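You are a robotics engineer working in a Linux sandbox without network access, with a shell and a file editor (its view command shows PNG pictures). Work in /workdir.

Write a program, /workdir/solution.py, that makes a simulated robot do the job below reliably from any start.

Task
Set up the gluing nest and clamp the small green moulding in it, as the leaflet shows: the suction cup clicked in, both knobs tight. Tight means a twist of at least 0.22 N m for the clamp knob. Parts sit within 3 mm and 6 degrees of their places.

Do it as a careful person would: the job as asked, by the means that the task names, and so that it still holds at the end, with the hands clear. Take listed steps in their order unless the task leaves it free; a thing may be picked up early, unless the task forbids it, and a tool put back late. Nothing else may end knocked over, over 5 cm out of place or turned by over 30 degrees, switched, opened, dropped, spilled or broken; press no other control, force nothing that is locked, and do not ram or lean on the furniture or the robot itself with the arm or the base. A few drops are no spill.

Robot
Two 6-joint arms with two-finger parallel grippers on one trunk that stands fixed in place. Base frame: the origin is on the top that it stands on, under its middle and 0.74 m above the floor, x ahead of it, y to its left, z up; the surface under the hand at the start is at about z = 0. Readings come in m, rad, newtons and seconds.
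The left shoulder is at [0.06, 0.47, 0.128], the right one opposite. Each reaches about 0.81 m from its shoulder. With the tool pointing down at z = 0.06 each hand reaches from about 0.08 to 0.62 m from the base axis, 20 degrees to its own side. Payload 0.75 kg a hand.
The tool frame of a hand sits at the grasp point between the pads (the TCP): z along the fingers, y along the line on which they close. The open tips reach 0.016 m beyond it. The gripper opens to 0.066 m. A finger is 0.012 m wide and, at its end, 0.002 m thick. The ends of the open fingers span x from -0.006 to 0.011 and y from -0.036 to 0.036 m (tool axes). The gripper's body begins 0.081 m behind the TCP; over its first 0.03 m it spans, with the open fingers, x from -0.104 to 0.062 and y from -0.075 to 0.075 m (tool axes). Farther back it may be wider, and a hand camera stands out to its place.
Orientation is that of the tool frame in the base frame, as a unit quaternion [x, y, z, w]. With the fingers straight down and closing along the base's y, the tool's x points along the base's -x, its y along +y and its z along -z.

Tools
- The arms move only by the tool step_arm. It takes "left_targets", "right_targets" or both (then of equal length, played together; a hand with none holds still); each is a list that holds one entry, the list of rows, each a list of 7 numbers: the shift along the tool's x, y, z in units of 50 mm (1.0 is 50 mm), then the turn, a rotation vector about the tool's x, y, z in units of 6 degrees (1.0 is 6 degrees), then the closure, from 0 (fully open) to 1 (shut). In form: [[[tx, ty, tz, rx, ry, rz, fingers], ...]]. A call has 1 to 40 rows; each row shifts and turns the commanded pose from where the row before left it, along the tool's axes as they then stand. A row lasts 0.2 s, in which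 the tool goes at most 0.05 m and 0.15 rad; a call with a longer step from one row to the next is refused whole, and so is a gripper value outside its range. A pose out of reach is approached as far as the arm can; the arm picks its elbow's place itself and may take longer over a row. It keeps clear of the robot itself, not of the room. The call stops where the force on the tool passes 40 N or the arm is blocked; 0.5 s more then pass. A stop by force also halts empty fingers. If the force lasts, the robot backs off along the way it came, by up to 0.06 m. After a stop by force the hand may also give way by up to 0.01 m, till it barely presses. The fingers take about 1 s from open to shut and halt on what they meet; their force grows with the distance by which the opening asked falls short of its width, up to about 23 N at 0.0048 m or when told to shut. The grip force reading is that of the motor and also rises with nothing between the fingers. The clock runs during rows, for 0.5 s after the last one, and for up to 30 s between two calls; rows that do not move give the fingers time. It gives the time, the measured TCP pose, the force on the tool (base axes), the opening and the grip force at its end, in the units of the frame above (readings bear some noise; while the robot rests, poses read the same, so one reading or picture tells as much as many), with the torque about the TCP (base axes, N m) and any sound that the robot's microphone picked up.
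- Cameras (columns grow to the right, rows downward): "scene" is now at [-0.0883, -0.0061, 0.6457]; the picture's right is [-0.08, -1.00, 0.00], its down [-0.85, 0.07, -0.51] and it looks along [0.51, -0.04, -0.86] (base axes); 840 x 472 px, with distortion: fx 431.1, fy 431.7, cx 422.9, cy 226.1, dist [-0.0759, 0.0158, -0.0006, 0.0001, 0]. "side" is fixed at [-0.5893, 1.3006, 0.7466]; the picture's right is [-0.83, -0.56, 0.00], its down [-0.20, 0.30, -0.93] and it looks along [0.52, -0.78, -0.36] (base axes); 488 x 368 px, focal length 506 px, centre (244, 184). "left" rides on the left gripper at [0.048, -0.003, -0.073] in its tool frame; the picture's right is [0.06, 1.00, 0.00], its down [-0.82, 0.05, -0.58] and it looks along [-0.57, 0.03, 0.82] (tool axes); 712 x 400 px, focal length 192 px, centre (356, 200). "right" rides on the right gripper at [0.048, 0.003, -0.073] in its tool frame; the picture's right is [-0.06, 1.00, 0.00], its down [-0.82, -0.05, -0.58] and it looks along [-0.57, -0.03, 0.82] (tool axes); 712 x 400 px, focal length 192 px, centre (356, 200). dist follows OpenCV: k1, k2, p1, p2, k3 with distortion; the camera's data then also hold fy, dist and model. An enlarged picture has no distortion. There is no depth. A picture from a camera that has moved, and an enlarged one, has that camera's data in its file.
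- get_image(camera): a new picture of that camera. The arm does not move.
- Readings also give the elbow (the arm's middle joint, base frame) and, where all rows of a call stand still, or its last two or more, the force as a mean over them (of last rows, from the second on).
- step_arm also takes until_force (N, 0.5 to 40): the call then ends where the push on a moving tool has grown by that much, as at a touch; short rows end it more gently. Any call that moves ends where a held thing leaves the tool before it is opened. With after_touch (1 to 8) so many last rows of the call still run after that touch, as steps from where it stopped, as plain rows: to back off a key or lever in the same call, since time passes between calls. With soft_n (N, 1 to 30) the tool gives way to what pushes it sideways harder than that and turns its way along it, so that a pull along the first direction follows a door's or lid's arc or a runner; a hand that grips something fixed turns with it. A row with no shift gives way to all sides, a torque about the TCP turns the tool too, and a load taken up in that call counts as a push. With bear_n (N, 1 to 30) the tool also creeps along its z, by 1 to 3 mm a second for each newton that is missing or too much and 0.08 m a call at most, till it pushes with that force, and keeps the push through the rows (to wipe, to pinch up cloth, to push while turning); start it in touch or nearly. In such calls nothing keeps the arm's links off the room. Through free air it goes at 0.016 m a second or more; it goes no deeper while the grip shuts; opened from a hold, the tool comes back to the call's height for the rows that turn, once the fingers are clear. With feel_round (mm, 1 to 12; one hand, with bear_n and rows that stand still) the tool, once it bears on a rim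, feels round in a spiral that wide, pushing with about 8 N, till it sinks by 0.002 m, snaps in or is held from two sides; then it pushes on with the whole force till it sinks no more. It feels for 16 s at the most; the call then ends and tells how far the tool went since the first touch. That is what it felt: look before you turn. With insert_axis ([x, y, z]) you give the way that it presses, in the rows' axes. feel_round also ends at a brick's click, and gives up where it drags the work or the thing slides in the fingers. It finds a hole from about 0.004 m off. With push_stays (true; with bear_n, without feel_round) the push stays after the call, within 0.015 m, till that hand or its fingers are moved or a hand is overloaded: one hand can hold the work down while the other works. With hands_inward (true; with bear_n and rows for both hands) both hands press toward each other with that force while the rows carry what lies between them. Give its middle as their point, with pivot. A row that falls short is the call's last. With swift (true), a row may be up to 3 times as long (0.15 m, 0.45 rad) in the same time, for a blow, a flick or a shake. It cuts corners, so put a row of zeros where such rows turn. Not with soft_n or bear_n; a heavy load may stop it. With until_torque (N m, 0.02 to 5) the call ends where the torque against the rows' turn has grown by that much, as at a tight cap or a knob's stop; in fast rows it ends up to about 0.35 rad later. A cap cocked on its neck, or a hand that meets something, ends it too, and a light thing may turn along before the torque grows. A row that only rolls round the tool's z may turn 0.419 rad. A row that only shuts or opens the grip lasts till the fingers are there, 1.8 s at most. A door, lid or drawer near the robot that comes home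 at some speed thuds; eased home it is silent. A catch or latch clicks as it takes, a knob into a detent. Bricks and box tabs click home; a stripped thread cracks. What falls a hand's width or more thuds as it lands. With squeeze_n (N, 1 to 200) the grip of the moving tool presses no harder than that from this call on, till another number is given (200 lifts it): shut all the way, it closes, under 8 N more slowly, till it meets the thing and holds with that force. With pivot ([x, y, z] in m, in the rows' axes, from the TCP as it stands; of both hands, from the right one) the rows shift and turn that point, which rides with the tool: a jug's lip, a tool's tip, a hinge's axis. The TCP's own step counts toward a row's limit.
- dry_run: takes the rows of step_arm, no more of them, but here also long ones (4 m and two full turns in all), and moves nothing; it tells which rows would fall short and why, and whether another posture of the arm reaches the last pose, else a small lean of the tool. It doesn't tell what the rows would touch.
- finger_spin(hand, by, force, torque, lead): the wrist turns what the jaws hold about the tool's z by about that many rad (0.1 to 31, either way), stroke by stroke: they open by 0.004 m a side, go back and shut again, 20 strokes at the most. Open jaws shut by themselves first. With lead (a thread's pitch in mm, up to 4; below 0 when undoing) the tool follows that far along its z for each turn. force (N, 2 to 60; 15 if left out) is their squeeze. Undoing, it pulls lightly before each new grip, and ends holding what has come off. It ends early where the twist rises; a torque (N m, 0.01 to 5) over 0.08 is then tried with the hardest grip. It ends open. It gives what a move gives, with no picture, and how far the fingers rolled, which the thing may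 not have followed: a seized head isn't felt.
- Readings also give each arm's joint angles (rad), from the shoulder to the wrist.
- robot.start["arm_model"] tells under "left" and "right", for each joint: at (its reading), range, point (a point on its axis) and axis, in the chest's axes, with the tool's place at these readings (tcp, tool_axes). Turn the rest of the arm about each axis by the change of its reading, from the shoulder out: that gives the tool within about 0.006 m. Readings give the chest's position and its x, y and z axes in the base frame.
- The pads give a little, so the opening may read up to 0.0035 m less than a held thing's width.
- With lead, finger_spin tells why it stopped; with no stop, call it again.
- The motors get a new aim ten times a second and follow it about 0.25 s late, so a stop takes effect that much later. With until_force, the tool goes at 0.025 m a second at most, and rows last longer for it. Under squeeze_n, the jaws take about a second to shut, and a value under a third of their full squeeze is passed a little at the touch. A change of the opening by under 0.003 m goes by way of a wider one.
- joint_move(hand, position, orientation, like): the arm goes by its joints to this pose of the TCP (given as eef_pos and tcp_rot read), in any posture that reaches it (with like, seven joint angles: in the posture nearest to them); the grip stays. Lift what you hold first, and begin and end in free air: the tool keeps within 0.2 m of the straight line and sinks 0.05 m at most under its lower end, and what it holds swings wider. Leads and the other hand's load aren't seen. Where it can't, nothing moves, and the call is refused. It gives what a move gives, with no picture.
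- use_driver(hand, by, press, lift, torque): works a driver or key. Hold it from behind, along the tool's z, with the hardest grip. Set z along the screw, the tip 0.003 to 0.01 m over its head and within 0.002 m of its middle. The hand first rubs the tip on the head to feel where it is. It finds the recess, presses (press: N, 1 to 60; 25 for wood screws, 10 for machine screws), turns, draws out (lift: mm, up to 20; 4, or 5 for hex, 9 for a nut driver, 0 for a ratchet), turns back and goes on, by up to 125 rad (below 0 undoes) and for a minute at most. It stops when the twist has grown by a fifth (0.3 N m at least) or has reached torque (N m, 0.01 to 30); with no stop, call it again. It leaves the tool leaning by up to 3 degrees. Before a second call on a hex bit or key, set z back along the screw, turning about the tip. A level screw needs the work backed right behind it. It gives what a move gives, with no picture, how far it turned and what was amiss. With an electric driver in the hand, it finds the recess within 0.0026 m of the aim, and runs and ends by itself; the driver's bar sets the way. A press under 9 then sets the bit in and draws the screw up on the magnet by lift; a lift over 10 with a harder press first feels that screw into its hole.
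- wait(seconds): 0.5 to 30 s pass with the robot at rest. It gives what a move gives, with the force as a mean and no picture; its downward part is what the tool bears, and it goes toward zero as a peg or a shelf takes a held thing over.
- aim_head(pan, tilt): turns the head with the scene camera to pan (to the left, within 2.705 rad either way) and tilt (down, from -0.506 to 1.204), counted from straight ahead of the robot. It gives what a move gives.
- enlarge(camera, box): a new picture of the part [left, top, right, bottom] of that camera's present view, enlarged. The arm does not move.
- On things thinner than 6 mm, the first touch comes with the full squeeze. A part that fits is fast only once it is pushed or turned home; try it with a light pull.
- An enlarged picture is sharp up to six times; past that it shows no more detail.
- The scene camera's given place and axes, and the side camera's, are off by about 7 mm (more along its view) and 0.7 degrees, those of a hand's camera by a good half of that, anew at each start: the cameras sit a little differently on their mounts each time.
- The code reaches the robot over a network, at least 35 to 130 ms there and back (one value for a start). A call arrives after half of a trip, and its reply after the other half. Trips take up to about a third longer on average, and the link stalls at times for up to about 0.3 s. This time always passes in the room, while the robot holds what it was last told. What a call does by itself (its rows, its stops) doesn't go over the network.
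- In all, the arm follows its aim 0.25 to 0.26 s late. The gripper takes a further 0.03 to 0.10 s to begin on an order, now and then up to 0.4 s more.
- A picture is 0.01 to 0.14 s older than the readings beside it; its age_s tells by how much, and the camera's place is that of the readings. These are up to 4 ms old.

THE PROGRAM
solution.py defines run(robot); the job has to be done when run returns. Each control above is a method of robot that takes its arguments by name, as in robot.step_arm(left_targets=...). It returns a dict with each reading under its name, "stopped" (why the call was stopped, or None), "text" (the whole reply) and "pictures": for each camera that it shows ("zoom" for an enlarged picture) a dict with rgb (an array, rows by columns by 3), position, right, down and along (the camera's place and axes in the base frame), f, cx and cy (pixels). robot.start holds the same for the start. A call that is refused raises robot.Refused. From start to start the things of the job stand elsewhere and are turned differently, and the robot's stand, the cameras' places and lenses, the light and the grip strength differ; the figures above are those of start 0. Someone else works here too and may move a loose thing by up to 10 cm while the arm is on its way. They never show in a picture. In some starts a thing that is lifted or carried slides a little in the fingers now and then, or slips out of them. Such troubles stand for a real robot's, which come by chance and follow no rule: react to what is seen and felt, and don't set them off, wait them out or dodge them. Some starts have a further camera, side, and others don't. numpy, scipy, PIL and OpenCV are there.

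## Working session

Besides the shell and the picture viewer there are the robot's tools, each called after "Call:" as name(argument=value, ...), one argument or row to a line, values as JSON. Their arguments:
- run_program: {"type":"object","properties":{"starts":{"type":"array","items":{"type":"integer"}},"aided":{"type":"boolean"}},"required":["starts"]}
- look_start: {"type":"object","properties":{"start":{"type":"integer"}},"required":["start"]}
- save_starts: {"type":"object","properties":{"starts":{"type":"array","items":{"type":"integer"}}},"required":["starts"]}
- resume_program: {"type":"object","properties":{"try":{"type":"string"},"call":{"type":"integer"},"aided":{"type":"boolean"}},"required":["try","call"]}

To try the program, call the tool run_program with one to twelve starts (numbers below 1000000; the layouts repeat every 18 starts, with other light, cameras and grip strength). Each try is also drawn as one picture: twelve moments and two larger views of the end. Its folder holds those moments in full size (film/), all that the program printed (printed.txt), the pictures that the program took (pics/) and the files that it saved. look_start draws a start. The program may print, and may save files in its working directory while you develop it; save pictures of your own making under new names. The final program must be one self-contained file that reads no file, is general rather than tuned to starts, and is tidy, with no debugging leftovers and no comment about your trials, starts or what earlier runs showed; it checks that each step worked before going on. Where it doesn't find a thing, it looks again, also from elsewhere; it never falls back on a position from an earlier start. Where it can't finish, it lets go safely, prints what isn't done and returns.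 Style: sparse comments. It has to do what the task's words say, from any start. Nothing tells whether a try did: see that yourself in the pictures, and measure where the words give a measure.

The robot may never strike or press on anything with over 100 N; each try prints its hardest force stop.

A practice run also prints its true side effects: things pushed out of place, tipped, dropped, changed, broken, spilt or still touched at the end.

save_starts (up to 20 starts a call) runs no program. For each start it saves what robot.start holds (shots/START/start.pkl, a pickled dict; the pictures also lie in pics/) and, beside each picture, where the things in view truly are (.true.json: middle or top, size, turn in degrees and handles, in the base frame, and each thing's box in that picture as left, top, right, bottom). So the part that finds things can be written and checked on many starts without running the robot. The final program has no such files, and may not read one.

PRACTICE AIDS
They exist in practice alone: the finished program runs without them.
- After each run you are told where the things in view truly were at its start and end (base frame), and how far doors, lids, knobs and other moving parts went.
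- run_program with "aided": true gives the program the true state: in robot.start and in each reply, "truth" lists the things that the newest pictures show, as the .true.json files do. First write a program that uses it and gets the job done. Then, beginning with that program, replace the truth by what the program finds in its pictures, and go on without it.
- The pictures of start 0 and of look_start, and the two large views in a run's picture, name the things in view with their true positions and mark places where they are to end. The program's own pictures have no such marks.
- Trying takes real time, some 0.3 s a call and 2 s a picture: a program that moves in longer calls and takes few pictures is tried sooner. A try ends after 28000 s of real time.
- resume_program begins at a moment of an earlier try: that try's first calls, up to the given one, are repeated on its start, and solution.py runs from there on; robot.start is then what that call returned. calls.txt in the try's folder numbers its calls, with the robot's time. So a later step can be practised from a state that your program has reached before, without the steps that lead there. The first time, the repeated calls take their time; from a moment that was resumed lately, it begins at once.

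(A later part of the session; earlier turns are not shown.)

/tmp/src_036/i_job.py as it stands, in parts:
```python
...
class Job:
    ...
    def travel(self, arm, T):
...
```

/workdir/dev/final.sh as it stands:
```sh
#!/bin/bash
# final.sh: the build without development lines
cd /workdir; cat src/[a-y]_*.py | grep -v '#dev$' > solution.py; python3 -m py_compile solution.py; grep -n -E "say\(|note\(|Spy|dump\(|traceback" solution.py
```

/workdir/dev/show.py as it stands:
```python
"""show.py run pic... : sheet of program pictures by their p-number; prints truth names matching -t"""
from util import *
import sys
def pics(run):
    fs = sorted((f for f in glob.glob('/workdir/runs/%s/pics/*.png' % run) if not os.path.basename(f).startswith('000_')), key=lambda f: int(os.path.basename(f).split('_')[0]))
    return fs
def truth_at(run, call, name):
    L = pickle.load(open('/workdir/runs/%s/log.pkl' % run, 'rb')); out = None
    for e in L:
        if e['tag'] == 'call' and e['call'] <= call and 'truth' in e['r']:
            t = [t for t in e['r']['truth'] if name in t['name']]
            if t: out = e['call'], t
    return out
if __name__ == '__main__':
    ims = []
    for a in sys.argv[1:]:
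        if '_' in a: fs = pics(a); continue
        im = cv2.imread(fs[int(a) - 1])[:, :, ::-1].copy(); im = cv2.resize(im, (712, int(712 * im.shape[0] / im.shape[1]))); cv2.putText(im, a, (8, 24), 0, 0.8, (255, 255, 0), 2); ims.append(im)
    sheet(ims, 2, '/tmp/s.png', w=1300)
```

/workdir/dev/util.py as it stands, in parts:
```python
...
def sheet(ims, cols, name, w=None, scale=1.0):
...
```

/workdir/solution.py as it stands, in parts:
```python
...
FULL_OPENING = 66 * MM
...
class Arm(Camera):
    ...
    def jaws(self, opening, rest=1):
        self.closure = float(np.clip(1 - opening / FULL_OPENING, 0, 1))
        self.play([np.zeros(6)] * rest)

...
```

```bash
cd /workdir; sed -n '/^class Job/,/def rise/p' solution.py | sed -n '50,100p'; sed -n '/    def advance/,$p' solution.py
```

```text
            if self.attempt(self.travel, arm, poses.pop()):
                arm.learn_plate(plate, self.room.blockers())

    def lookout(self, spot):
        """Brings a hand's camera to where it sees a spot, and looks for parts from there."""
        options = []
        for arm, turn, back in itertools.product(self.arms, np.arange(0, 360, 20) * DEG, (0.03, 0.1, 0.16, 0.22)):
            T = frame(rot_z(turn) @ DOWN, np.r_[spot[:2], 0.13] - rot_z(turn)[:, 0] * back)
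            options.append((pose_costs(arm, T, 0) + 6 * back + RNG.uniform(0, 0.8) + 0.3 * (arm is not self.busy), arm, T))
        for _, arm, T in sorted(options, key=lambda option: option[0]):
            eye = arm.camera_pose(arm.joints_for(T))[:3, 3]
            hidden = any(shape.hides(apply(inv(P), [spot]), apply(inv(P), eye))[0] for shape, P in self.room.furniture + TRUNK)
            if not hidden and self.is_roomy(arm, T):
                arm.closure = 0.0
                self.travel(arm, T)
                return find_parts(self.room, arm)

    def hunt(self, kinds):
        """Looks for lacking parts: where one seemed to be or was last seen, with the head, then all over the table."""
        room, near, followed = self.room, self.last_seen, []
        spots = [*apply(room.furniture[0][1], [(0.1, 0.26, 0.02), (0.1, -0.26, 0.02)]),
                 *apply(room.plate, [(x, y, 0) for x in (0.15, -0.06) for y in (0.28, 0, -0.28)]),
                 *np.array([(0, 0.2, 0.02), (0, -0.2, 0.02)])]
        if near is not None:
            spots = [near * [1, 1, 0] + [0, 0, 0.03], None, *sorted(spots, key=lambda spot: norm(spot - near))]
        while spots and any(map(room.lacks, kinds)):
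            room.hints.sort(key=lambda hint: -hint[1].merit())
            fresh = [fit.pose[:3, 3] for kind, fit in room.hints
                     if room.lacks(kind) and all(norm(fit.pose[:3, 3] - spot) > 0.04 for spot in followed)]
            if fresh and len(followed) < 4:
                followed.append(fresh[0])
                spots.insert(0, fresh[0] * [1, 1, 0] + [0, 0, 0.03])
            spot = spots.pop(0)
            if spot is not None:
                self.attempt(self.lookout, spot)
            elif self.attempt(self.park):
                find_parts(room, self.head)
        for kind, fit in sorted(room.hints, key=lambda hint: -hint[1].merit()):
            if kind in kinds:
                room.add(kind, fit)
        room.hints = []

    # Moving about

    def travel(self, arm, T):
        if self.busy is not arm:
            self.park()
        self.busy = arm
        for _ in range(2):
            if arm.adrift:
                arm.jump(raised(arm.pose, 0.008))
    def advance(self, kind, place):
        """Does the next thing toward filling a seat."""
        room = self.room
        goal, entry = room.plate @ place, kind.entry - place[2, 3]
        self.hunt([kind])
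        loose = [part for part in room.parts if part.kind is kind and part.seat is None]
        if not loose:
            raise Trouble('no %s was found' % kind.name)
        part = next((part for part in loose if kind.sits(part.pose, goal)), None)
        if part and part.fast and part.sure:
            part.pose, part.seat = kind.nearest(goal, part.pose), place
            return
        choice = [part] if part else [stray for stray in loose if room.is_on_plate(stray)] or loose
        plan = room.next_move(self.arms, choice, goal, entry + GIVE_RISE)
        if plan is None and not part:
            self.attempt(self.nudge, choice[0])
        if plan is None or part and plan.goal is not goal:
            self.lose(choice[0], 'cannot be gripped as it lies')
        plan.arm.sound = None
        try:
            (self.fasten if part and not part.fast else self.move)(plan, goal, entry)
        except Trouble:
            room.failures.append(plan.start @ plan.grasp.pose)
            raise

    def check_moulding(self, arm):
        """Till the straps are on, a falling part can knock the moulding off its pins."""
        moulding = next(part for part in self.room.parts if part.kind is MOULDING)
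        self.travel(arm, park_pose(arm))
        self.sight(self.head, moulding)
        if not MOULDING.sits(moulding.pose, self.room.plate @ moulding.seat):
            moulding.seat = None
            raise Trouble('the moulding was knocked off its pins')
        moulding.pose = self.room.plate @ moulding.seat

    def move(self, plan, goal, entry):
        arm, part = plan.arm, plan.part
        self.take(plan)
        if self.shaken and part.kind in (SPACER, STRAP):
            self.check_moulding(arm)
        self.shaken = False
        if plan.goal is not goal:
            return self.set_down(arm, plan.goal)
        opening = self.insert(arm, goal, entry)
        if part.kind is KNOB:
            self.screw_down(arm, part, goal)
        part.pose = part.kind.nearest(goal, part.pose)
        if part.kind is CUP:
            self.click_in(arm, part, opening)
        else:
            self.let_go(arm, opening)
        self.sight(arm, part)

    def fasten(self, plan, goal, entry):
        """Makes a cup or a knob fast that already sits on its seat."""
        if plan.part.kind is CUP:
            self.press_cup(plan)
        else:
            self.reach(plan)
            self.screw_down(plan.arm, plan.part, goal)
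            self.let_go(plan.arm, 0.05)
        self.sight(plan.arm, plan.part)

    def vacancies(self):
        filled = [part.seat for part in self.room.parts] if self.room else []
        return [(kind, place) for kind, places in STEPS for place in places if not any(place is other for other in filled)]

    def assemble(self):
        attempts = collections.Counter()
        while self.vacancies():
            kind, place = self.vacancies()[0]
            attempts[id(place)] += 1
            if attempts[id(place)] > 16:
                raise self.trouble or Trouble('the %s does not stay on its seat' % kind.name)
            if not self.attempt(self.advance, kind, place):
                self.recover()


def run(robot):
    job = Job(robot)
    try:
        job.survey()
        job.assemble()
        print('All parts are fitted, the cup is clicked in, and the knobs took %s N m.' % ' and '.join(job.twists))
    except (Trouble, robot.Refused) as trouble:
        print('Stopped: %s. Not fitted: %s.' % (trouble, ', '.join(kind.name for kind, _ in job.vacancies())))
    job.attempt(job.park)
```

```bash
cd /workdir; python3 - <<'EOF'
p='src/i_job.py'; s=open(p).read()
a='''                arm.closure = 0.0
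                self.travel(arm, T)
'''
b='''                self.travel(arm, T)
                if arm.closure > 0:
                    arm.jaws(FULL_OPENING)
'''
assert a in s; open(p,'w').write(s.replace(a,b))
EOF
rm -rf /tmp/src_036; cp -r src /tmp/src_036; dev/final.sh; md5sum solution.py
```

```text
ef0bf1c62361cfb9f842b15a03b2d8a9  solution.py
```

Call:
run_program(
  starts=[77,78,79,80,81,82,83,84,85,86,87,88],
)

```text
start 77: the program ran to its end; ended at 897 s after 498 calls; force stops 0; side effects: none; picture: runs/036_start77/film.png
truly, at the start (base frame, m): nest pin middle [0.506, 0.381, 0.028], turned 98.0 degrees; nest pin middle [0.42, 0.019, 0.028], turned -159.0 degrees; nest pin middle [0.511, 0.319, 0.028], turned 67.0 degrees; small green moulding middle [0.272, 0.239, 0.011], turned 74.0 degrees; rest block middle [0.223, -0.337, 0.016], turned 12.0 degrees; brass spacer middle [0.203, -0.439, 0.018], turned 111.0 degrees; clamp strap middle [0.327, -0.169, 0.006], turned -1.0 degrees; clamp washer middle [0.428, -0.195, 0.027], turned -90.0 degrees; rest block middle [0.101, -0.274, 0.016], turned -118.0 degrees; brass spacer middle [0.456, -0.325, 0.018], turned -151.0 degrees; clamp strap middle [0.37, -0.337, 0.006], turned -50.0 degrees; clamp washer middle [0.428, -0.245, 0.027], turned -90.0 degrees; suction cup middle [0.411, 0.083, 0.022], turned -38.0 degrees; clamp knob middle [0.274, -0.237, 0.012], turned 1.0 degrees; clamp knob middle [0.208, -0.182, 0.012], turned -77.0 degrees; leaflet middle [0.564, 0.044, 0.133], turned -90.0 degrees
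truly, at the end (base frame, m): nest pin middle [0.246, -0.045, 0.033], turned 54.0 degrees; nest pin middle [0.33, -0.045, 0.033], turned -159.0 degrees; nest pin middle [0.246, 0.045, 0.033], turned -8.0 degrees; small green moulding middle [0.302, 0.001, 0.062], turned -90.0 degrees; rest block middle [0.288, 0.048, 0.036], turned 90.0 degrees; brass spacer middle [0.288, -0.09, 0.038], turned 172.0 degrees; clamp strap middle [0.288, -0.086, 0.061], turned -90.0 degrees; clamp washer middle [0.289, -0.09, 0.07], turned 14.0 degrees; rest block middle [0.288, -0.048, 0.036], turned -90.0 degrees; brass spacer middle [0.289, 0.09, 0.038], turned -105.0 degrees; clamp strap middle [0.288, 0.086, 0.061], turned 90.0 degrees; clamp washer middle [0.288, 0.09, 0.07], turned 15.0 degrees; suction cup middle [0.288, 0.0, 0.03], turned -52.0 degrees; clamp knob middle [0.288, 0.09, 0.084], turned 107.0 degrees; clamp knob middle [0.288, -0.09, 0.084], turned -134.0 degrees
All parts are fitted, the cup is clicked in, and the knobs took 0.42 and 0.38 N m.

start 78: the program ran to its end; ended at 946 s after 512 calls; force stops 0; side effects: none; picture: runs/036_start78/film.png
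truly, at the start (base frame, m): nest pin middle [0.246, 0.414, 0.028], turned -116.0 degrees; nest pin middle [0.409, 0.336, 0.028], turned -3.0 degrees; nest pin middle [0.38, 0.056, 0.028], turned -122.0 degrees; small green moulding middle [0.159, 0.248, 0.011], turned 13.0 degrees; rest block middle [0.199, -0.547, 0.016], turned 114.0 degrees; brass spacer middle [0.422, -0.417, 0.018], turned -155.0 degrees; clamp strap middle [0.18, -0.229, 0.006], turned -175.0 degrees; clamp washer middle [0.386, -0.227, 0.015], turned -97.0 degrees; rest block middle [0.315, -0.267, 0.016], turned 17.0 degrees; brass spacer middle [0.386, -0.467, 0.018], turned -165.0 degrees; clamp strap middle [0.179, -0.308, 0.006], turned -16.0 degrees; clamp washer middle [0.37, -0.271, 0.015], turned -87.0 degrees; suction cup middle [0.433, 0.206, 0.01], turned -113.0 degrees; clamp knob middle [0.263, -0.348, 0.012], turned 124.0 degrees; clamp knob middle [0.341, -0.4, 0.012], turned 130.0 degrees; leaflet middle [0.527, -0.042, 0.133], turned -91.0 degrees
truly, at the end (base frame, m): nest pin middle [0.196, -0.005, 0.033], turned -160.0 degrees; nest pin middle [0.196, -0.095, 0.033], turned 118.0 degrees; nest pin middle [0.28, -0.095, 0.033], turned -16.0 degrees; small green moulding middle [0.252, -0.05, 0.062], turned -90.0 degrees; rest block middle [0.238, -0.098, 0.036], turned -90.0 degrees; brass spacer middle [0.238, -0.14, 0.038], turned -19.0 degrees; clamp strap middle [0.238, 0.036, 0.061], turned 90.0 degrees; clamp washer middle [0.238, 0.04, 0.07], turned -98.0 degrees; rest block middle [0.238, -0.002, 0.036], turned 90.0 degrees; brass spacer middle [0.238, 0.04, 0.038], turned -15.0 degrees; clamp strap middle [0.238, -0.135, 0.061], turned -90.0 degrees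; clamp washer middle [0.238, -0.139, 0.07], turned -103.0 degrees; suction cup middle [0.238, -0.05, 0.03], turned -177.0 degrees; clamp knob middle [0.238, -0.14, 0.084], turned -163.0 degrees; clamp knob middle [0.238, 0.04, 0.084], turned -89.0 degrees
All parts are fitted, the cup is clicked in, and the knobs took 0.41 and 0.39 N m.

start 79: the program ran to its end; ended at 1638 s after 775 calls; force stops 0; side effects: none; picture: runs/036_start79/film.png
truly, at the start (base frame, m): nest pin middle [0.392, 0.406, 0.028], turned 83.0 degrees; nest pin middle [0.478, 0.012, 0.028], turned 27.0 degrees; nest pin middle [0.4, 0.481, 0.01], turned -142.0 degrees; small green moulding middle [0.249, 0.305, 0.011], turned -45.0 degrees; rest block middle [0.182, -0.016, 0.016], turned -66.0 degrees; brass spacer middle [0.177, -0.214, 0.018], turned 81.0 degrees; clamp strap middle [0.677, -0.167, 0.006], turned -156.0 degrees; clamp washer middle [0.478, -0.145, 0.027], turned -90.0 degrees; rest block middle [0.487, -0.286, 0.016], turned -149.0 degrees; brass spacer middle [0.307, -0.166, 0.018], turned -16.0 degrees; clamp strap middle [0.393, -0.282, 0.006], turned 76.0 degrees; clamp washer middle [0.478, -0.195, 0.027], turned -90.0 degrees; suction cup middle [0.387, 0.471, 0.022], turned 49.0 degrees; clamp knob middle [0.155, -0.344, 0.012], turned -43.0 degrees; clamp knob middle [0.248, -0.349, 0.012], turned 100.0 degrees; leaflet middle [0.619, 0.162, 0.133], turned -91.0 degrees
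truly, at the end (base frame, m): nest pin middle [0.38, 0.005, 0.033], turned 98.0 degrees; nest pin middle [0.296, 0.005, 0.033], turned 12.0 degrees; nest pin middle [0.296, 0.095, 0.033], turned 169.0 degrees; small green moulding middle [0.353, 0.05, 0.062], turned -90.0 degrees; rest block middle [0.338, 0.098, 0.036], turned -90.0 degrees; brass spacer middle [0.338, -0.041, 0.038], turned 105.0 degrees; clamp strap middle [0.338, -0.035, 0.061], turned -90.0 degrees; clamp washer middle [0.338, 0.14, 0.07], turned 15.0 degrees; rest block middle [0.338, 0.002, 0.036], turned -90.0 degrees; brass spacer middle [0.338, 0.139, 0.038], turned -66.0 degrees; clamp strap middle [0.338, 0.136, 0.061], turned 90.0 degrees; clamp washer middle [0.338, -0.04, 0.07], turned 15.0 degrees; suction cup middle [0.338, 0.05, 0.03], turned 35.0 degrees; clamp knob middle [0.338, -0.04, 0.084], turned -57.0 degrees; clamp knob middle [0.338, 0.14, 0.084], turned -148.0 degrees
All parts are fitted, the cup is clicked in, and the knobs took 0.38 and 0.39 N m.

start 80: the program ran to its end; ended at 1033 s after 556 calls; force stops 0; side effects: none; picture: runs/036_start80/film.png
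truly, at the start (base frame, m): nest pin middle [0.372, 0.402, 0.01], turned 178.0 degrees; nest pin middle [0.375, 0.075, 0.028], turned -82.0 degrees; nest pin middle [0.441, 0.208, 0.028], turned -37.0 degrees; small green moulding middle [0.193, 0.215, 0.011], turned 129.0 degrees; rest block middle [0.351, -0.352, 0.016], turned 94.0 degrees; brass spacer middle [0.381, -0.056, 0.018], turned -114.0 degrees; clamp strap middle [0.213, -0.526, 0.006], turned 9.0 degrees; clamp washer middle [0.378, -0.245, 0.027], turned -90.0 degrees; rest block middle [0.45, -0.281, 0.016], turned 93.0 degrees; brass spacer middle [0.384, -0.428, 0.018], turned 49.0 degrees; clamp strap middle [0.368, -0.169, 0.006], turned 148.0 degrees; clamp washer middle [0.378, -0.295, 0.027], turned -90.0 degrees; suction cup middle [0.38, 0.0, 0.022], turned -128.0 degrees; clamp knob middle [0.526, -0.378, 0.012], turned -105.0 degrees; clamp knob middle [0.33, -0.443, 0.012], turned -10.0 degrees; leaflet middle [0.523, -0.04, 0.133], turned -90.0 degrees
truly, at the end (base frame, m): nest pin middle [0.196, -0.095, 0.033], turned 101.0 degrees; nest pin middle [0.28, -0.095, 0.033], turned 8.0 degrees; nest pin middle [0.196, -0.005, 0.033], turned -57.0 degrees; small green moulding middle [0.251, -0.05, 0.062], turned -90.0 degrees; rest block middle [0.238, -0.002, 0.036], turned 90.0 degrees; brass spacer middle [0.238, 0.041, 0.038], turned -98.0 degrees; clamp strap middle [0.238, -0.135, 0.061], turned -90.0 degrees; clamp washer middle [0.238, -0.14, 0.07], turned 30.0 degrees; rest block middle [0.238, -0.098, 0.036], turned -90.0 degrees; brass spacer middle [0.238, -0.14, 0.038], turned -175.0 degrees; clamp strap middle [0.238, 0.036, 0.061], turned 90.0 degrees; clamp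 washer middle [0.238, 0.041, 0.07], turned 15.0 degrees; suction cup middle [0.238, -0.05, 0.03], turned -113.0 degrees; clamp knob middle [0.238, -0.14, 0.084], turned 153.0 degrees; clamp knob middle [0.238, 0.04, 0.084], turned 48.0 degrees
All parts are fitted, the cup is clicked in, and the knobs took 0.38 and 0.40 N m.

start 81: the program ran to its end; ended at 3351 s after 1234 calls; force stops 0; side effects: none; picture: runs/036_start81/film.png
truly, at the start (base frame, m): nest pin middle [0.615, 0.306, 0.028], turned -50.0 degrees; nest pin middle [0.407, 0.231, 0.028], turned 152.0 degrees; nest pin middle [0.571, 0.415, 0.01], turned 93.0 degrees; small green moulding middle [0.274, 0.341, 0.011], turned 172.0 degrees; rest block middle [0.464, 0.021, 0.016], turned 32.0 degrees; brass spacer middle [0.284, -0.377, 0.018], turned 132.0 degrees; clamp strap middle [0.148, -0.053, 0.006], turned 60.0 degrees; clamp washer middle [0.478, -0.145, 0.027], turned -90.0 degrees; rest block middle [0.355, -0.364, 0.016], turned -118.0 degrees; brass spacer middle [0.286, -0.306, 0.018], turned -1.0 degrees; clamp strap middle [0.159, -0.272, 0.006], turned -5.0 degrees; clamp washer middle [0.478, -0.195, 0.027], turned -90.0 degrees; suction cup middle [0.112, 0.111, 0.022], turned -117.0 degrees; clamp knob middle [0.388, -0.134, 0.012], turned 94.0 degrees; clamp knob middle [0.509, -0.341, 0.012], turned -21.0 degrees; leaflet middle [0.618, 0.049, 0.133], turned -89.0 degrees
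truly, at the end (base frame, m): nest pin middle [0.296, 0.005, 0.033], turned 56.0 degrees; nest pin middle [0.38, 0.005, 0.033], turned 108.0 degrees; nest pin middle [0.296, 0.095, 0.033], turned 73.0 degrees; small green moulding middle [0.352, 0.051, 0.062], turned -90.0 degrees; rest block middle [0.338, 0.002, 0.036], turned 90.0 degrees; brass spacer middle [0.338, -0.04, 0.038], turned -137.0 degrees; clamp strap middle [0.338, 0.136, 0.061], turned 90.0 degrees; clamp washer middle [0.338, 0.139, 0.07], turned 17.0 degrees; rest block middle [0.338, 0.098, 0.036], turned 90.0 degrees; brass spacer middle [0.339, 0.14, 0.038], turned -7.0 degrees; clamp strap middle [0.338, -0.036, 0.061], turned -90.0 degrees; clamp washer middle [0.338, -0.04, 0.07], turned 15.0 degrees; suction cup middle [0.338, 0.05, 0.03], turned -27.0 degrees; clamp knob middle [0.338, 0.14, 0.084], turned 16.0 degrees; clamp knob middle [0.098, 0.376, 0.017], turned -80.0 degrees
Stopped: no knob was found. Not fitted: knob.

start 82: the program ran to its end; ended at 1057 s after 549 calls; force stops 0; side effects: none; picture: runs/036_start82/film.png
truly, at the start (base frame, m): nest pin middle [0.355, 0.058, 0.028], turned -108.0 degrees; nest pin middle [0.45, 0.221, 0.028], turned -174.0 degrees; nest pin middle [0.464, 0.367, 0.028], turned -58.0 degrees; small green moulding middle [0.207, 0.285, 0.011], turned 119.0 degrees; rest block middle [0.354, -0.38, 0.016], turned -134.0 degrees; brass spacer middle [0.223, -0.212, 0.018], turned -110.0 degrees; clamp strap middle [0.305, -0.286, 0.006], turned 179.0 degrees; clamp washer middle [0.384, -0.179, 0.02], turned -95.0 degrees; rest block middle [0.204, -0.35, 0.016], turned 83.0 degrees; brass spacer middle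 [0.385, -0.47, 0.018], turned -179.0 degrees; clamp strap middle [0.36, -0.03, 0.006], turned -86.0 degrees; clamp washer middle [0.378, -0.245, 0.027], turned -90.0 degrees; suction cup middle [0.335, -0.102, 0.022], turned -134.0 degrees; clamp knob middle [0.103, -0.224, 0.012], turned 27.0 degrees; clamp knob middle [0.101, -0.321, 0.012], turned 45.0 degrees; leaflet middle [0.525, -0.041, 0.133], turned -92.0 degrees
truly, at the end (base frame, m): nest pin middle [0.28, -0.045, 0.033], turned -123.0 degrees; nest pin middle [0.196, 0.045, 0.033], turned 96.0 degrees; nest pin middle [0.196, -0.045, 0.033], turned -118.0 degrees; small green moulding middle [0.251, -0.001, 0.062], turned -90.0 degrees; rest block middle [0.238, 0.048, 0.036], turned -90.0 degrees; brass spacer middle [0.238, 0.09, 0.038], turned -109.0 degrees; clamp strap middle [0.238, -0.085, 0.061], turned -90.0 degrees; clamp washer middle [0.238, -0.09, 0.07], turned -76.0 degrees; rest block middle [0.238, -0.048, 0.036], turned 90.0 degrees; brass spacer middle [0.238, -0.09, 0.038], turned -59.0 degrees; clamp strap middle [0.238, 0.086, 0.061], turned 90.0 degrees; clamp washer middle [0.238, 0.09, 0.07], turned 16.0 degrees; suction cup middle [0.238, 0.0, 0.03], turned 42.0 degrees; clamp knob middle [0.238, 0.09, 0.084], turned 31.0 degrees; clamp knob middle [0.238, -0.09, 0.084], turned 3.0 degrees
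All parts are fitted, the cup is clicked in, and the knobs took 0.46 and 0.41 N m.

start 83: the program ran to its end; ended at 955 s after 529 calls; force stops 0; side effects: none; picture: runs/036_start83/film.png
truly, at the start (base frame, m): nest pin middle [0.112, 0.142, 0.028], turned 64.0 degrees; nest pin middle [0.315, 0.247, 0.01], turned -162.0 degrees; nest pin middle [0.372, 0.114, 0.028], turned 27.0 degrees; small green moulding middle [0.252, 0.44, 0.011], turned 125.0 degrees; rest block middle [0.181, -0.367, 0.016], turned 165.0 degrees; brass spacer middle [0.253, -0.124, 0.018], turned 75.0 degrees; clamp strap middle [0.385, -0.003, 0.006], turned 84.0 degrees; clamp washer middle [0.378, -0.145, 0.027], turned -90.0 degrees; rest block middle [0.343, -0.378, 0.016], turned -174.0 degrees; brass spacer middle [0.246, -0.402, 0.018], turned -149.0 degrees; clamp strap middle [0.507, -0.24, 0.006], turned 108.0 degrees; clamp washer middle [0.378, -0.195, 0.027], turned -90.0 degrees; suction cup middle [0.43, 0.294, 0.01], turned 77.0 degrees; clamp knob middle [0.415, -0.366, 0.012], turned -142.0 degrees; clamp knob middle [0.096, -0.019, 0.012], turned -155.0 degrees; leaflet middle [0.528, 0.042, 0.133], turned -89.0 degrees
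truly, at the end (base frame, m): nest pin middle [0.28, 0.005, 0.033], turned 154.0 degrees; nest pin middle [0.196, 0.095, 0.033], turned 34.0 degrees; nest pin middle [0.196, 0.005, 0.033], turned -4.0 degrees; small green moulding middle [0.251, 0.049, 0.062], turned -90.0 degrees; rest block middle [0.238, 0.002, 0.036], turned 90.0 degrees; brass spacer middle [0.238, 0.14, 0.038], turned 44.0 degrees; clamp strap middle [0.238, 0.135, 0.061], turned 90.0 degrees; clamp washer middle [0.238, 0.14, 0.07], turned 15.0 degrees; rest block middle [0.238, 0.099, 0.036], turned -90.0 degrees; brass spacer middle [0.238, -0.04, 0.038], turned -133.0 degrees; clamp strap middle [0.238, -0.036, 0.061], turned -90.0 degrees; clamp washer middle [0.238, -0.039, 0.07], turned -15.0 degrees; suction cup middle [0.238, 0.05, 0.03], turned -115.0 degrees; clamp knob middle [0.238, -0.04, 0.084], turned -124.0 degrees; clamp knob middle [0.238, 0.14, 0.084], turned 121.0 degrees
All parts are fitted, the cup is clicked in, and the knobs took 0.41 and 0.44 N m.

start 84: the program ran to its end; ended at 1051 s after 563 calls; force stops 0; side effects: none; picture: runs/036_start84/film.png
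truly, at the start (base frame, m): nest pin middle [0.487, 0.07, 0.028], turned 178.0 degrees; nest pin middle [0.614, 0.226, 0.028], turned 30.0 degrees; nest pin middle [0.337, 0.383, 0.028], turned -71.0 degrees; small green moulding middle [0.25, 0.226, 0.011], turned -85.0 degrees; rest block middle [0.269, -0.385, 0.016], turned 27.0 degrees; brass spacer middle [0.455, -0.181, 0.018], turned -170.0 degrees; clamp strap middle [0.108, -0.235, 0.006], turned -61.0 degrees; clamp washer middle [0.478, -0.245, 0.027], turned -90.0 degrees; rest block middle [0.307, -0.467, 0.016], turned 64.0 degrees; brass spacer middle [0.566, -0.308, 0.018], turned -9.0 degrees; clamp strap middle [0.207, -0.482, 0.006], turned -86.0 degrees; clamp washer middle [0.478, -0.295, 0.027], turned -90.0 degrees; suction cup middle [0.299, 0.334, 0.022], turned -173.0 degrees; clamp knob middle [0.486, -0.487, 0.012], turned 127.0 degrees; clamp knob middle [0.34, -0.29, 0.012], turned -180.0 degrees; leaflet middle [0.631, -0.046, 0.133], turned -89.0 degrees
truly, at the end (base frame, m): nest pin middle [0.38, -0.095, 0.033], turned -108.0 degrees; nest pin middle [0.296, -0.005, 0.033], turned 120.0 degrees; nest pin middle [0.296, -0.095, 0.033], turned -161.0 degrees; small green moulding middle [0.352, -0.05, 0.062], turned -90.0 degrees; rest block middle [0.338, -0.002, 0.036], turned 90.0 degrees; brass spacer middle [0.339, 0.04, 0.038], turned -96.0 degrees; clamp strap middle [0.338, 0.035, 0.061], turned 90.0 degrees; clamp washer middle [0.338, 0.04, 0.07], turned 14.0 degrees; rest block middle [0.338, -0.098, 0.036], turned 90.0 degrees; brass spacer middle [0.339, -0.14, 0.038], turned -26.0 degrees; clamp strap middle [0.338, -0.135, 0.061], turned -90.0 degrees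; clamp washer middle [0.339, -0.14, 0.07], turned 15.0 degrees; suction cup middle [0.338, -0.05, 0.03], turned 172.0 degrees; clamp knob middle [0.338, 0.04, 0.084], turned -129.0 degrees; clamp knob middle [0.338, -0.14, 0.084], turned -165.0 degrees
All parts are fitted, the cup is clicked in, and the knobs took 0.39 and 0.43 N m.

start 85: the program ran to its end; ended at 855 s after 492 calls; force stops 0; side effects: none; picture: runs/036_start85/film.png
truly, at the start (base frame, m): nest pin middle [0.501, 0.296, 0.028], turned 35.0 degrees; nest pin middle [0.483, 0.43, 0.028], turned 42.0 degrees; nest pin middle [0.345, 0.175, 0.028], turned -83.0 degrees; small green moulding middle [0.194, 0.254, 0.011], turned 33.0 degrees; rest block middle [0.332, -0.397, 0.016], turned 11.0 degrees; brass spacer middle [0.294, -0.217, 0.018], turned 157.0 degrees; clamp strap middle [0.539, -0.422, 0.006], turned 90.0 degrees; clamp washer middle [0.428, -0.195, 0.027], turned -90.0 degrees; rest block middle [0.203, -0.169, 0.016], turned 85.0 degrees; brass spacer middle [0.351, -0.485, 0.018], turned -107.0 degrees; clamp strap middle [0.24, -0.387, 0.006], turned 46.0 degrees; clamp washer middle [0.428, -0.245, 0.027], turned -90.0 degrees; suction cup middle [0.384, -0.067, 0.022], turned 24.0 degrees; clamp knob middle [0.508, -0.306, 0.012], turned 92.0 degrees; clamp knob middle [0.329, -0.163, 0.012], turned -44.0 degrees; leaflet middle [0.569, 0.003, 0.133], turned -91.0 degrees
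truly, at the end (base frame, m): nest pin middle [0.246, 0.045, 0.033], turned 50.0 degrees; nest pin middle [0.33, -0.045, 0.033], turned -18.0 degrees; nest pin middle [0.246, -0.045, 0.033], turned -113.0 degrees; small green moulding middle [0.303, 0.0, 0.062], turned -90.0 degrees; rest block middle [0.288, -0.048, 0.036], turned 90.0 degrees; brass spacer middle [0.288, 0.09, 0.038], turned 171.0 degrees; clamp strap middle [0.288, 0.086, 0.061], turned 90.0 degrees; clamp washer middle [0.288, -0.09, 0.07], turned 30.0 degrees; rest block middle [0.288, 0.048, 0.036], turned 90.0 degrees; brass spacer middle [0.288, -0.09, 0.038], turned 13.0 degrees; clamp strap middle [0.288, -0.085, 0.061], turned -90.0 degrees; clamp washer middle [0.288, 0.089, 0.07], turned 15.0 degrees; suction cup middle [0.288, 0.0, 0.03], turned 40.0 degrees; clamp knob middle [0.288, 0.09, 0.084], turned 37.0 degrees; clamp knob middle [0.288, -0.09, 0.084], turned -118.0 degrees
All parts are fitted, the cup is clicked in, and the knobs took 0.46 and 0.39 N m.

start 86: the program ran to its end; ended at 1093 s after 592 calls; force stops 0; side effects: none; picture: runs/036_start86/film.png
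truly, at the start (base frame, m): nest pin middle [0.466, 0.151, 0.01], turned -175.0 degrees; nest pin middle [0.401, 0.265, 0.028], turned 127.0 degrees; nest pin middle [0.383, 0.333, 0.01], turned -96.0 degrees; small green moulding middle [0.236, 0.34, 0.011], turned -149.0 degrees; rest block middle [0.467, -0.023, 0.016], turned 93.0 degrees; brass spacer middle [0.487, -0.412, 0.018], turned 168.0 degrees; clamp strap middle [0.386, -0.23, 0.006], turned -151.0 degrees; clamp washer middle [0.478, -0.145, 0.027], turned -90.0 degrees; rest block middle [0.364, -0.133, 0.016], turned -123.0 degrees; brass spacer middle [0.284, -0.4, 0.018], turned 160.0 degrees; clamp strap middle [0.239, -0.154, 0.006], turned 151.0 degrees; clamp washer middle [0.478, -0.195, 0.027], turned -90.0 degrees; suction cup middle [0.465, 0.112, 0.022], turned -119.0 degrees; clamp knob middle [0.136, -0.297, 0.012], turned -82.0 degrees; clamp knob middle [0.193, 0.01, 0.012], turned -69.0 degrees; leaflet middle [0.619, 0.06, 0.133], turned -88.0 degrees
truly, at the end (base frame, m): nest pin middle [0.296, 0.095, 0.033], turned -107.0 degrees; nest pin middle [0.38, 0.005, 0.033], turned 148.0 degrees; nest pin middle [0.296, 0.005, 0.033], turned 109.0 degrees; small green moulding middle [0.351, 0.049, 0.062], turned -90.0 degrees; rest block middle [0.338, 0.002, 0.036], turned 90.0 degrees; brass spacer middle [0.338, -0.04, 0.038], turned -139.0 degrees; clamp strap middle [0.338, -0.035, 0.061], turned -90.0 degrees; clamp washer middle [0.338, 0.14, 0.07], turned 15.0 degrees; rest block middle [0.338, 0.098, 0.036], turned -90.0 degrees; brass spacer middle [0.338, 0.141, 0.038], turned 115.0 degrees; clamp strap middle [0.339, 0.136, 0.061], turned 90.0 degrees; clamp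 washer middle [0.338, -0.04, 0.07], turned 15.0 degrees; suction cup middle [0.338, 0.05, 0.03], turned -149.0 degrees; clamp knob middle [0.338, -0.04, 0.084], turned -147.0 degrees; clamp knob middle [0.338, 0.14, 0.084], turned -104.0 degrees
All parts are fitted, the cup is clicked in, and the knobs took 0.41 and 0.43 N m.

start 87: the program ran to its end; ended at 828 s after 477 calls; force stops 0; side effects: none; picture: runs/036_start87/film.png
truly, at the start (base frame, m): nest pin middle [0.434, 0.165, 0.028], turned -156.0 degrees; nest pin middle [0.276, 0.235, 0.028], turned -141.0 degrees; nest pin middle [0.51, 0.277, 0.028], turned -123.0 degrees; small green moulding middle [0.159, 0.217, 0.011], turned -3.0 degrees; rest block middle [0.096, -0.016, 0.016], turned -164.0 degrees; brass spacer middle [0.038, -0.114, 0.018], turned 17.0 degrees; clamp strap middle [0.346, -0.132, 0.006], turned 88.0 degrees; clamp washer middle [0.378, -0.245, 0.027], turned -90.0 degrees; rest block middle [0.32, -0.368, 0.016], turned -114.0 degrees; brass spacer middle [0.181, -0.315, 0.018], turned 121.0 degrees; clamp strap middle [0.248, -0.422, 0.006], turned 73.0 degrees; clamp washer middle [0.378, -0.295, 0.027], turned -90.0 degrees; suction cup middle [0.317, 0.367, 0.022], turned 125.0 degrees; clamp knob middle [0.501, -0.376, 0.012], turned 140.0 degrees; clamp knob middle [0.243, -0.252, 0.012], turned -58.0 degrees; leaflet middle [0.528, -0.089, 0.133], turned -90.0 degrees
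truly, at the end (base frame, m): nest pin middle [0.196, -0.095, 0.033], turned 159.0 degrees; nest pin middle [0.28, -0.095, 0.033], turned -96.0 degrees; nest pin middle [0.196, -0.005, 0.033], turned -63.0 degrees; small green moulding middle [0.253, -0.049, 0.062], turned -90.0 degrees; rest block middle [0.238, -0.098, 0.036], turned -90.0 degrees; brass spacer middle [0.238, -0.139, 0.038], turned 17.0 degrees; clamp strap middle [0.238, -0.136, 0.061], turned -90.0 degrees; clamp washer middle [0.238, 0.04, 0.07], turned 14.0 degrees; rest block middle [0.238, -0.002, 0.036], turned -90.0 degrees; brass spacer middle [0.238, 0.04, 0.038], turned 75.0 degrees; clamp strap middle [0.238, 0.036, 0.061], turned 90.0 degrees; clamp washer middle [0.238, -0.14, 0.07], turned 30.0 degrees; suction cup middle [0.238, -0.05, 0.03], turned 155.0 degrees; clamp knob middle [0.238, -0.14, 0.083], turned -68.0 degrees; clamp knob middle [0.238, 0.04, 0.083], turned 150.0 degrees
All parts are fitted, the cup is clicked in, and the knobs took 0.45 and 0.44 N m.

start 88: the program ran to its end; ended at 981 s after 537 calls; force stops 0; side effects: none; picture: runs/036_start88/film.png
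truly, at the start (base frame, m): nest pin middle [0.245, 0.358, 0.028], turned 128.0 degrees; nest pin middle [0.173, 0.144, 0.011], turned -176.0 degrees; nest pin middle [0.395, 0.375, 0.028], turned -109.0 degrees; small green moulding middle [0.197, 0.222, 0.011], turned -74.0 degrees; rest block middle [0.052, -0.08, 0.016], turned 3.0 degrees; brass spacer middle [0.223, -0.377, 0.018], turned -19.0 degrees; clamp strap middle [0.491, -0.285, 0.006], turned 15.0 degrees; clamp washer middle [0.378, -0.245, 0.027], turned -90.0 degrees; rest block middle [0.162, -0.27, 0.016], turned 23.0 degrees; brass spacer middle [0.237, -0.301, 0.018], turned 128.0 degrees; clamp strap middle [0.316, -0.422, 0.006], turned -134.0 degrees; clamp washer middle [0.378, -0.295, 0.027], turned -90.0 degrees; suction cup middle [0.428, 0.279, 0.01], turned 63.0 degrees; clamp knob middle [0.476, -0.34, 0.012], turned 87.0 degrees; clamp knob middle [0.533, -0.474, 0.012], turned 74.0 degrees; leaflet middle [0.53, 0.001, 0.133], turned -91.0 degrees
truly, at the end (base frame, m): nest pin middle [0.196, -0.095, 0.033], turned -157.0 degrees; nest pin middle [0.196, -0.005, 0.033], turned 17.0 degrees; nest pin middle [0.28, -0.095, 0.033], turned -94.0 degrees; small green moulding middle [0.253, -0.05, 0.062], turned -90.0 degrees; rest block middle [0.238, -0.098, 0.036], turned 90.0 degrees; brass spacer middle [0.238, -0.14, 0.038], turned -31.0 degrees; clamp strap middle [0.238, -0.135, 0.061], turned -90.0 degrees; clamp washer middle [0.238, 0.041, 0.07], turned -165.0 degrees; rest block middle [0.238, -0.002, 0.036], turned 90.0 degrees; brass spacer middle [0.238, 0.04, 0.038], turned 112.0 degrees; clamp strap middle [0.238, 0.036, 0.061], turned 91.0 degrees; clamp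 washer middle [0.238, -0.139, 0.07], turned 15.0 degrees; suction cup middle [0.238, -0.05, 0.03], turned 4.0 degrees; clamp knob middle [0.238, 0.04, 0.084], turned 94.0 degrees; clamp knob middle [0.238, -0.14, 0.084], turned -29.0 degrees
All parts are fitted, the cup is clicked in, and the knobs took 0.40 and 0.38 N m.
```

```bash
cd /workdir; cp solution.py /tmp/solution_036.py; ls runs/036_start81 runs/036_start81/film; ls runs/036_start81/pics/*.png | wc -l; awk '{print $4}' runs/036_start81/calls.txt | sort | uniq -c; head -3 runs/036_start81/calls.txt; grep -v -E "step_arm$|enlarge$" runs/036_start81/calls.txt | head -40
```

```text
runs/036_start81:
calls.txt
film
film.png
pics
printed.txt
solution.py

runs/036_start81/film:
00_0s.png
01_75s.png
02_135s.png
03_291s.png
04_553s.png
05_849s.png
06_1047s.png
07_1454s.png
08_2059s.png
09_2669s.png
10_2969s.png
11_3351s.png
488
      1 aim_head
    483 enlarge
      1 get_image
      4 joint_move
    745 step_arm
1 1.8 s joint_move
2 4.3 s joint_move
3 5.5 s aim_head
1 1.8 s joint_move
2 4.3 s joint_move
3 5.5 s aim_head
4 5.5 s get_image
499 943.5 s joint_move
719 1428.4 s joint_move
```

View /workdir/runs/036_start81/film.png

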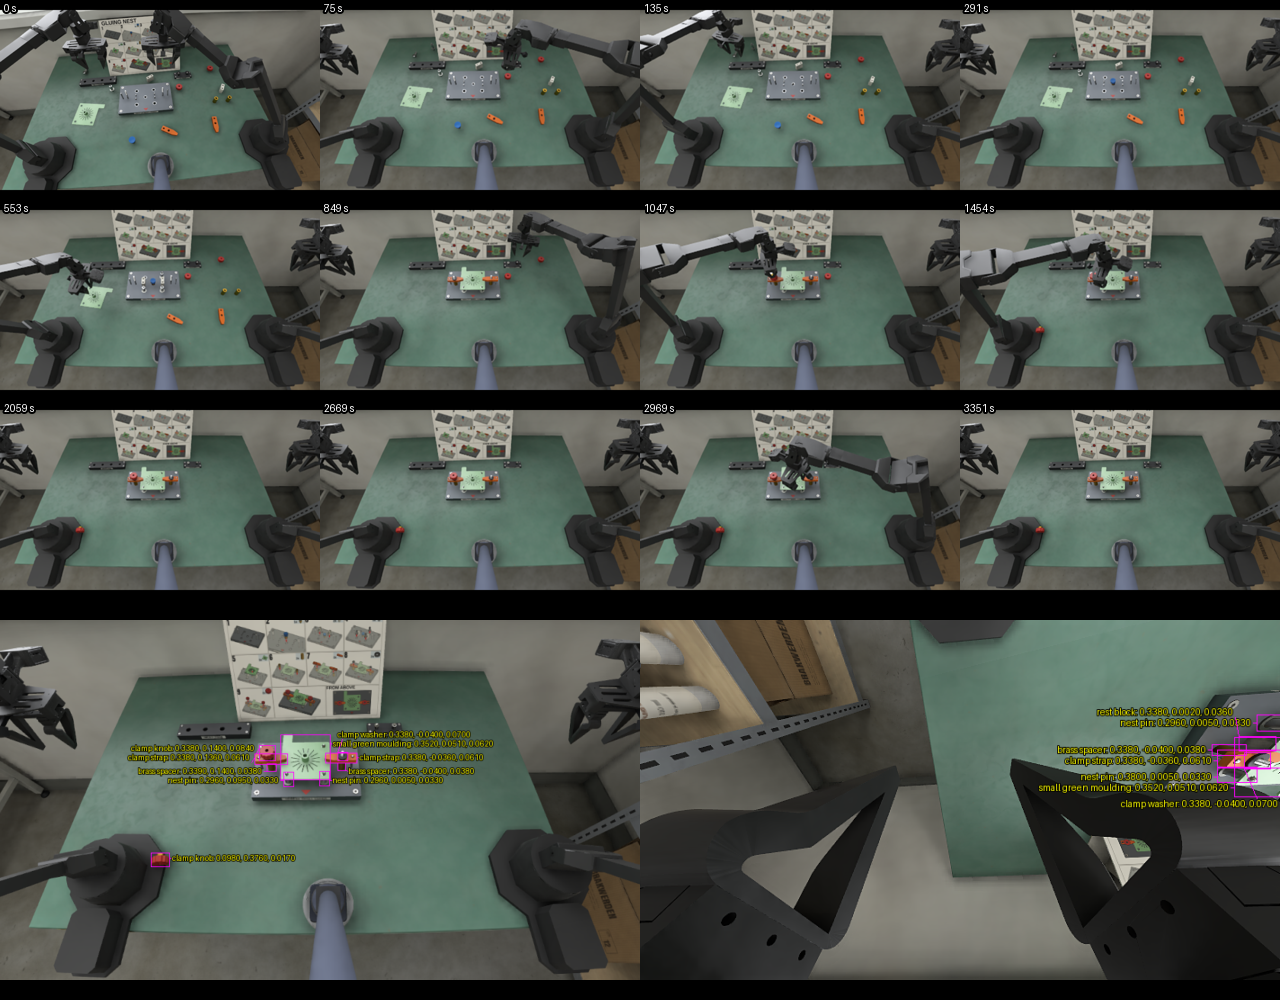

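```bash
cd /workdir/dev; cat > n1.py <<'EOF'
"""n1.py run t0 t1 [stride]: sheet of the pictures of a run without log, by robot time"""
from show import *
run, t0, t1 = sys.argv[1], float(sys.argv[2]), float(sys.argv[3]); stride = int(sys.argv[4]) if len(sys.argv) > 4 else 1
calls = [l.split() for l in open('../runs/%s/calls.txt' % run)]
shots = [(int(c[0]), float(c[1])) for c in calls if c[3] in ('enlarge', 'get_image')]
ims = []
for (k, t), f in [x for x in zip(shots, pics(run)) if t0 <= x[0][1] <= t1][::stride]:
    im = cv2.resize(cv2.imread(f)[:, :, ::-1], (400, 225)); cv2.putText(im, 'c%d %.0fs' % (k, t), (6, 22), 0, 0.7, (255, 255, 0), 2); ims.append(im)
print(len(ims)); sheet(ims[:30], 5, '/tmp/s.png', w=1600)
EOF
python3 n1.py 036_start81 1130 1460
```

```text
38
```

View /tmp/s.png

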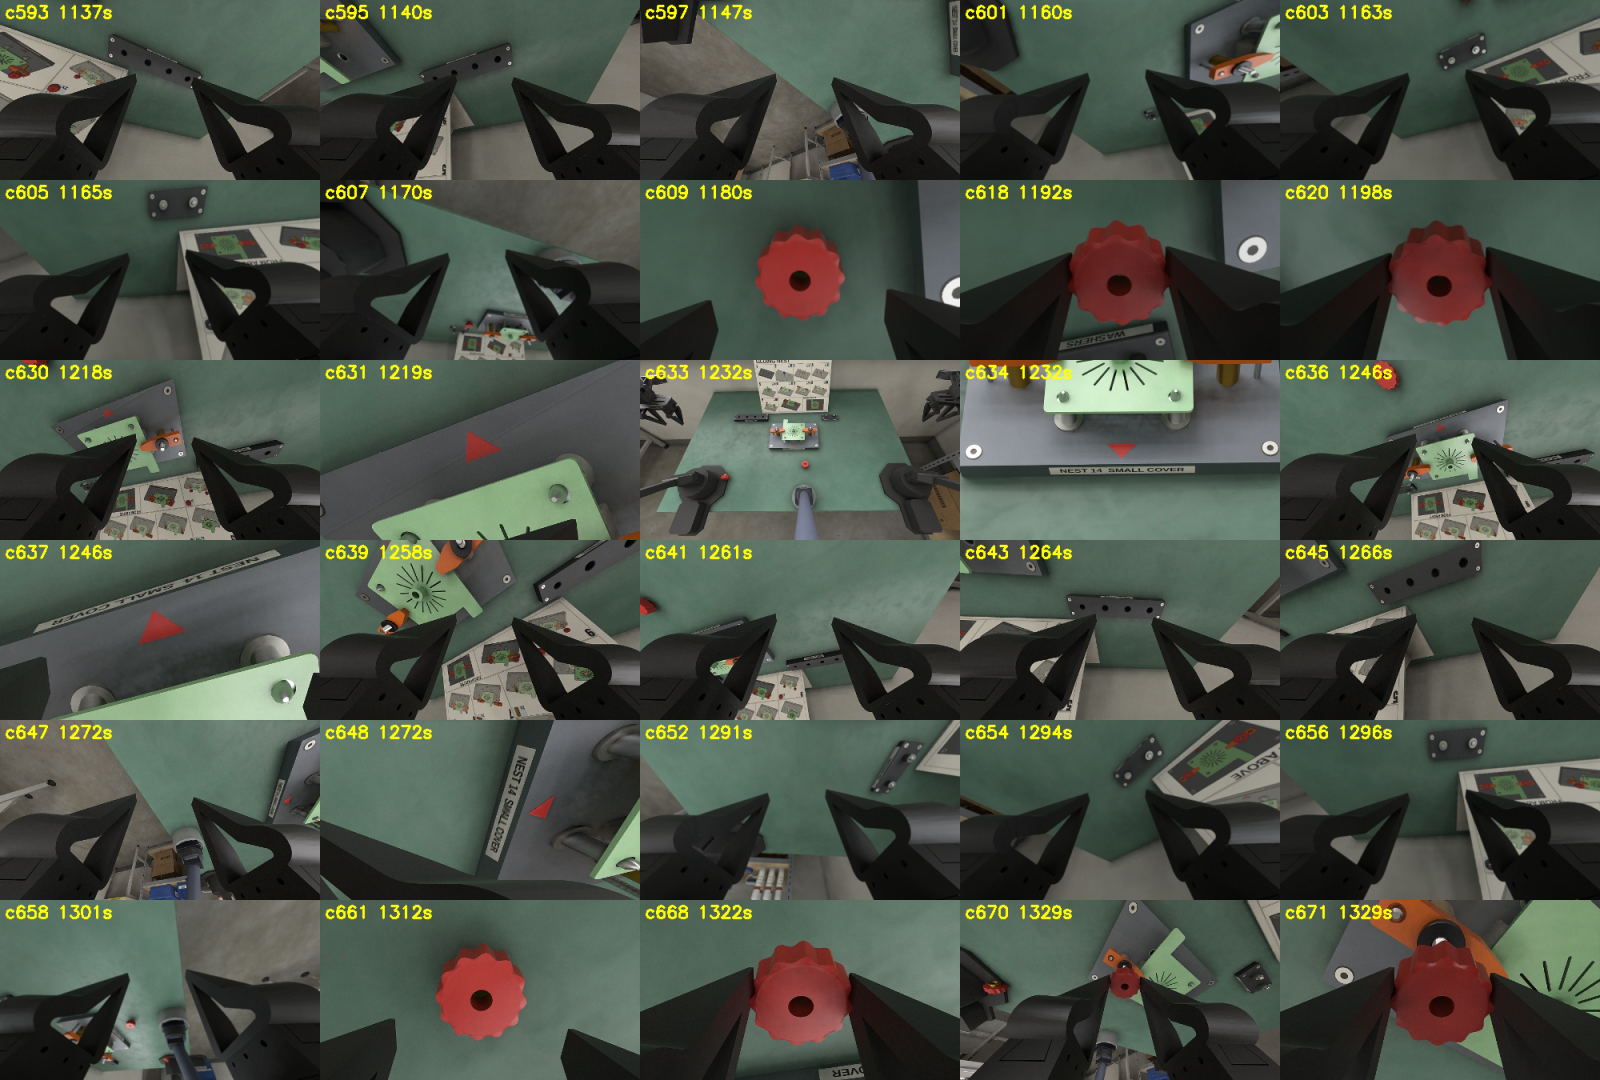

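```bash
cd /workdir/dev; python3 n1.py 036_start81 865 1110; awk '$2>900 && $2<1075 {printf "%s:%s:%s ", $1,$2,substr($4,1,1)}' ../runs/036_start81/calls.txt
```

```text
35
477:901.5:s 478:901.6:e 479:909.5:s 480:909.6:e 481:911.4:s 482:912.4:s 483:913.8:s 484:915.5:s 485:917.1:s 486:918.7:s 487:923.5:s 488:929.2:s 489:929.2:e 490:931.4:s 491:933.2:s 492:934.4:s 493:935.4:s 494:936.8:s 495:938.7:s 496:940.3:s 497:941.9:s 498:942.7:s 499:943.5:j 500:948.9:s 501:949.0:e 502:949.2:e 503:955.1:s 504:955.1:e 505:957.5:s 506:959.2:s 507:960.4:s 508:961.4:s 509:963.2:s 510:964.8:s 511:966.3:s 512:966.4:e 513:970.6:s 514:970.6:e 515:971.0:e 516:972.4:s 517:974.0:s 518:975.7:s 519:975.8:e 520:978.0:s 521:978.9:s 522:982.3:s 523:983.5:s 524:985.0:s 525:993.4:s 526:994.8:s 527:994.8:e 528:995.0:e 529:1001.4:s 530:1001.5:e 531:1003.6:s 532:1005.2:s 533:1006.4:s 534:1007.4:s 535:1009.4:s 536:1011.1:s 537:1012.7:s 538:1012.8:e 539:1016.0:s 540:1016.1:e 541:1016.4:e 542:1017.9:s 543:1018.8:s 544:1020.6:s 545:1020.7:e 546:1022.9:s 547:1023.9:s 548:1027.4:s 549:1028.8:s 550:1030.0:s 551:1031.5:s 552:1039.3:s 553:1040.7:s 554:1040.7:e 555:1040.9:e 556:1044.8:s 557:1044.8:e 558:1047.0:s 559:1048.8:s 560:1050.0:s 561:1052.0:s 562:1053.5:s 563:1055.1:s 564:1055.2:e 565:1057.4:s 566:1057.5:e 567:1057.8:e 568:1059.2:s 569:1060.5:s 570:1062.3:s 571:1062.4:e 572:1064.5:s 573:1065.5:s 574:1068.9:s 575:1070.2:s 576:1071.8:s 
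```

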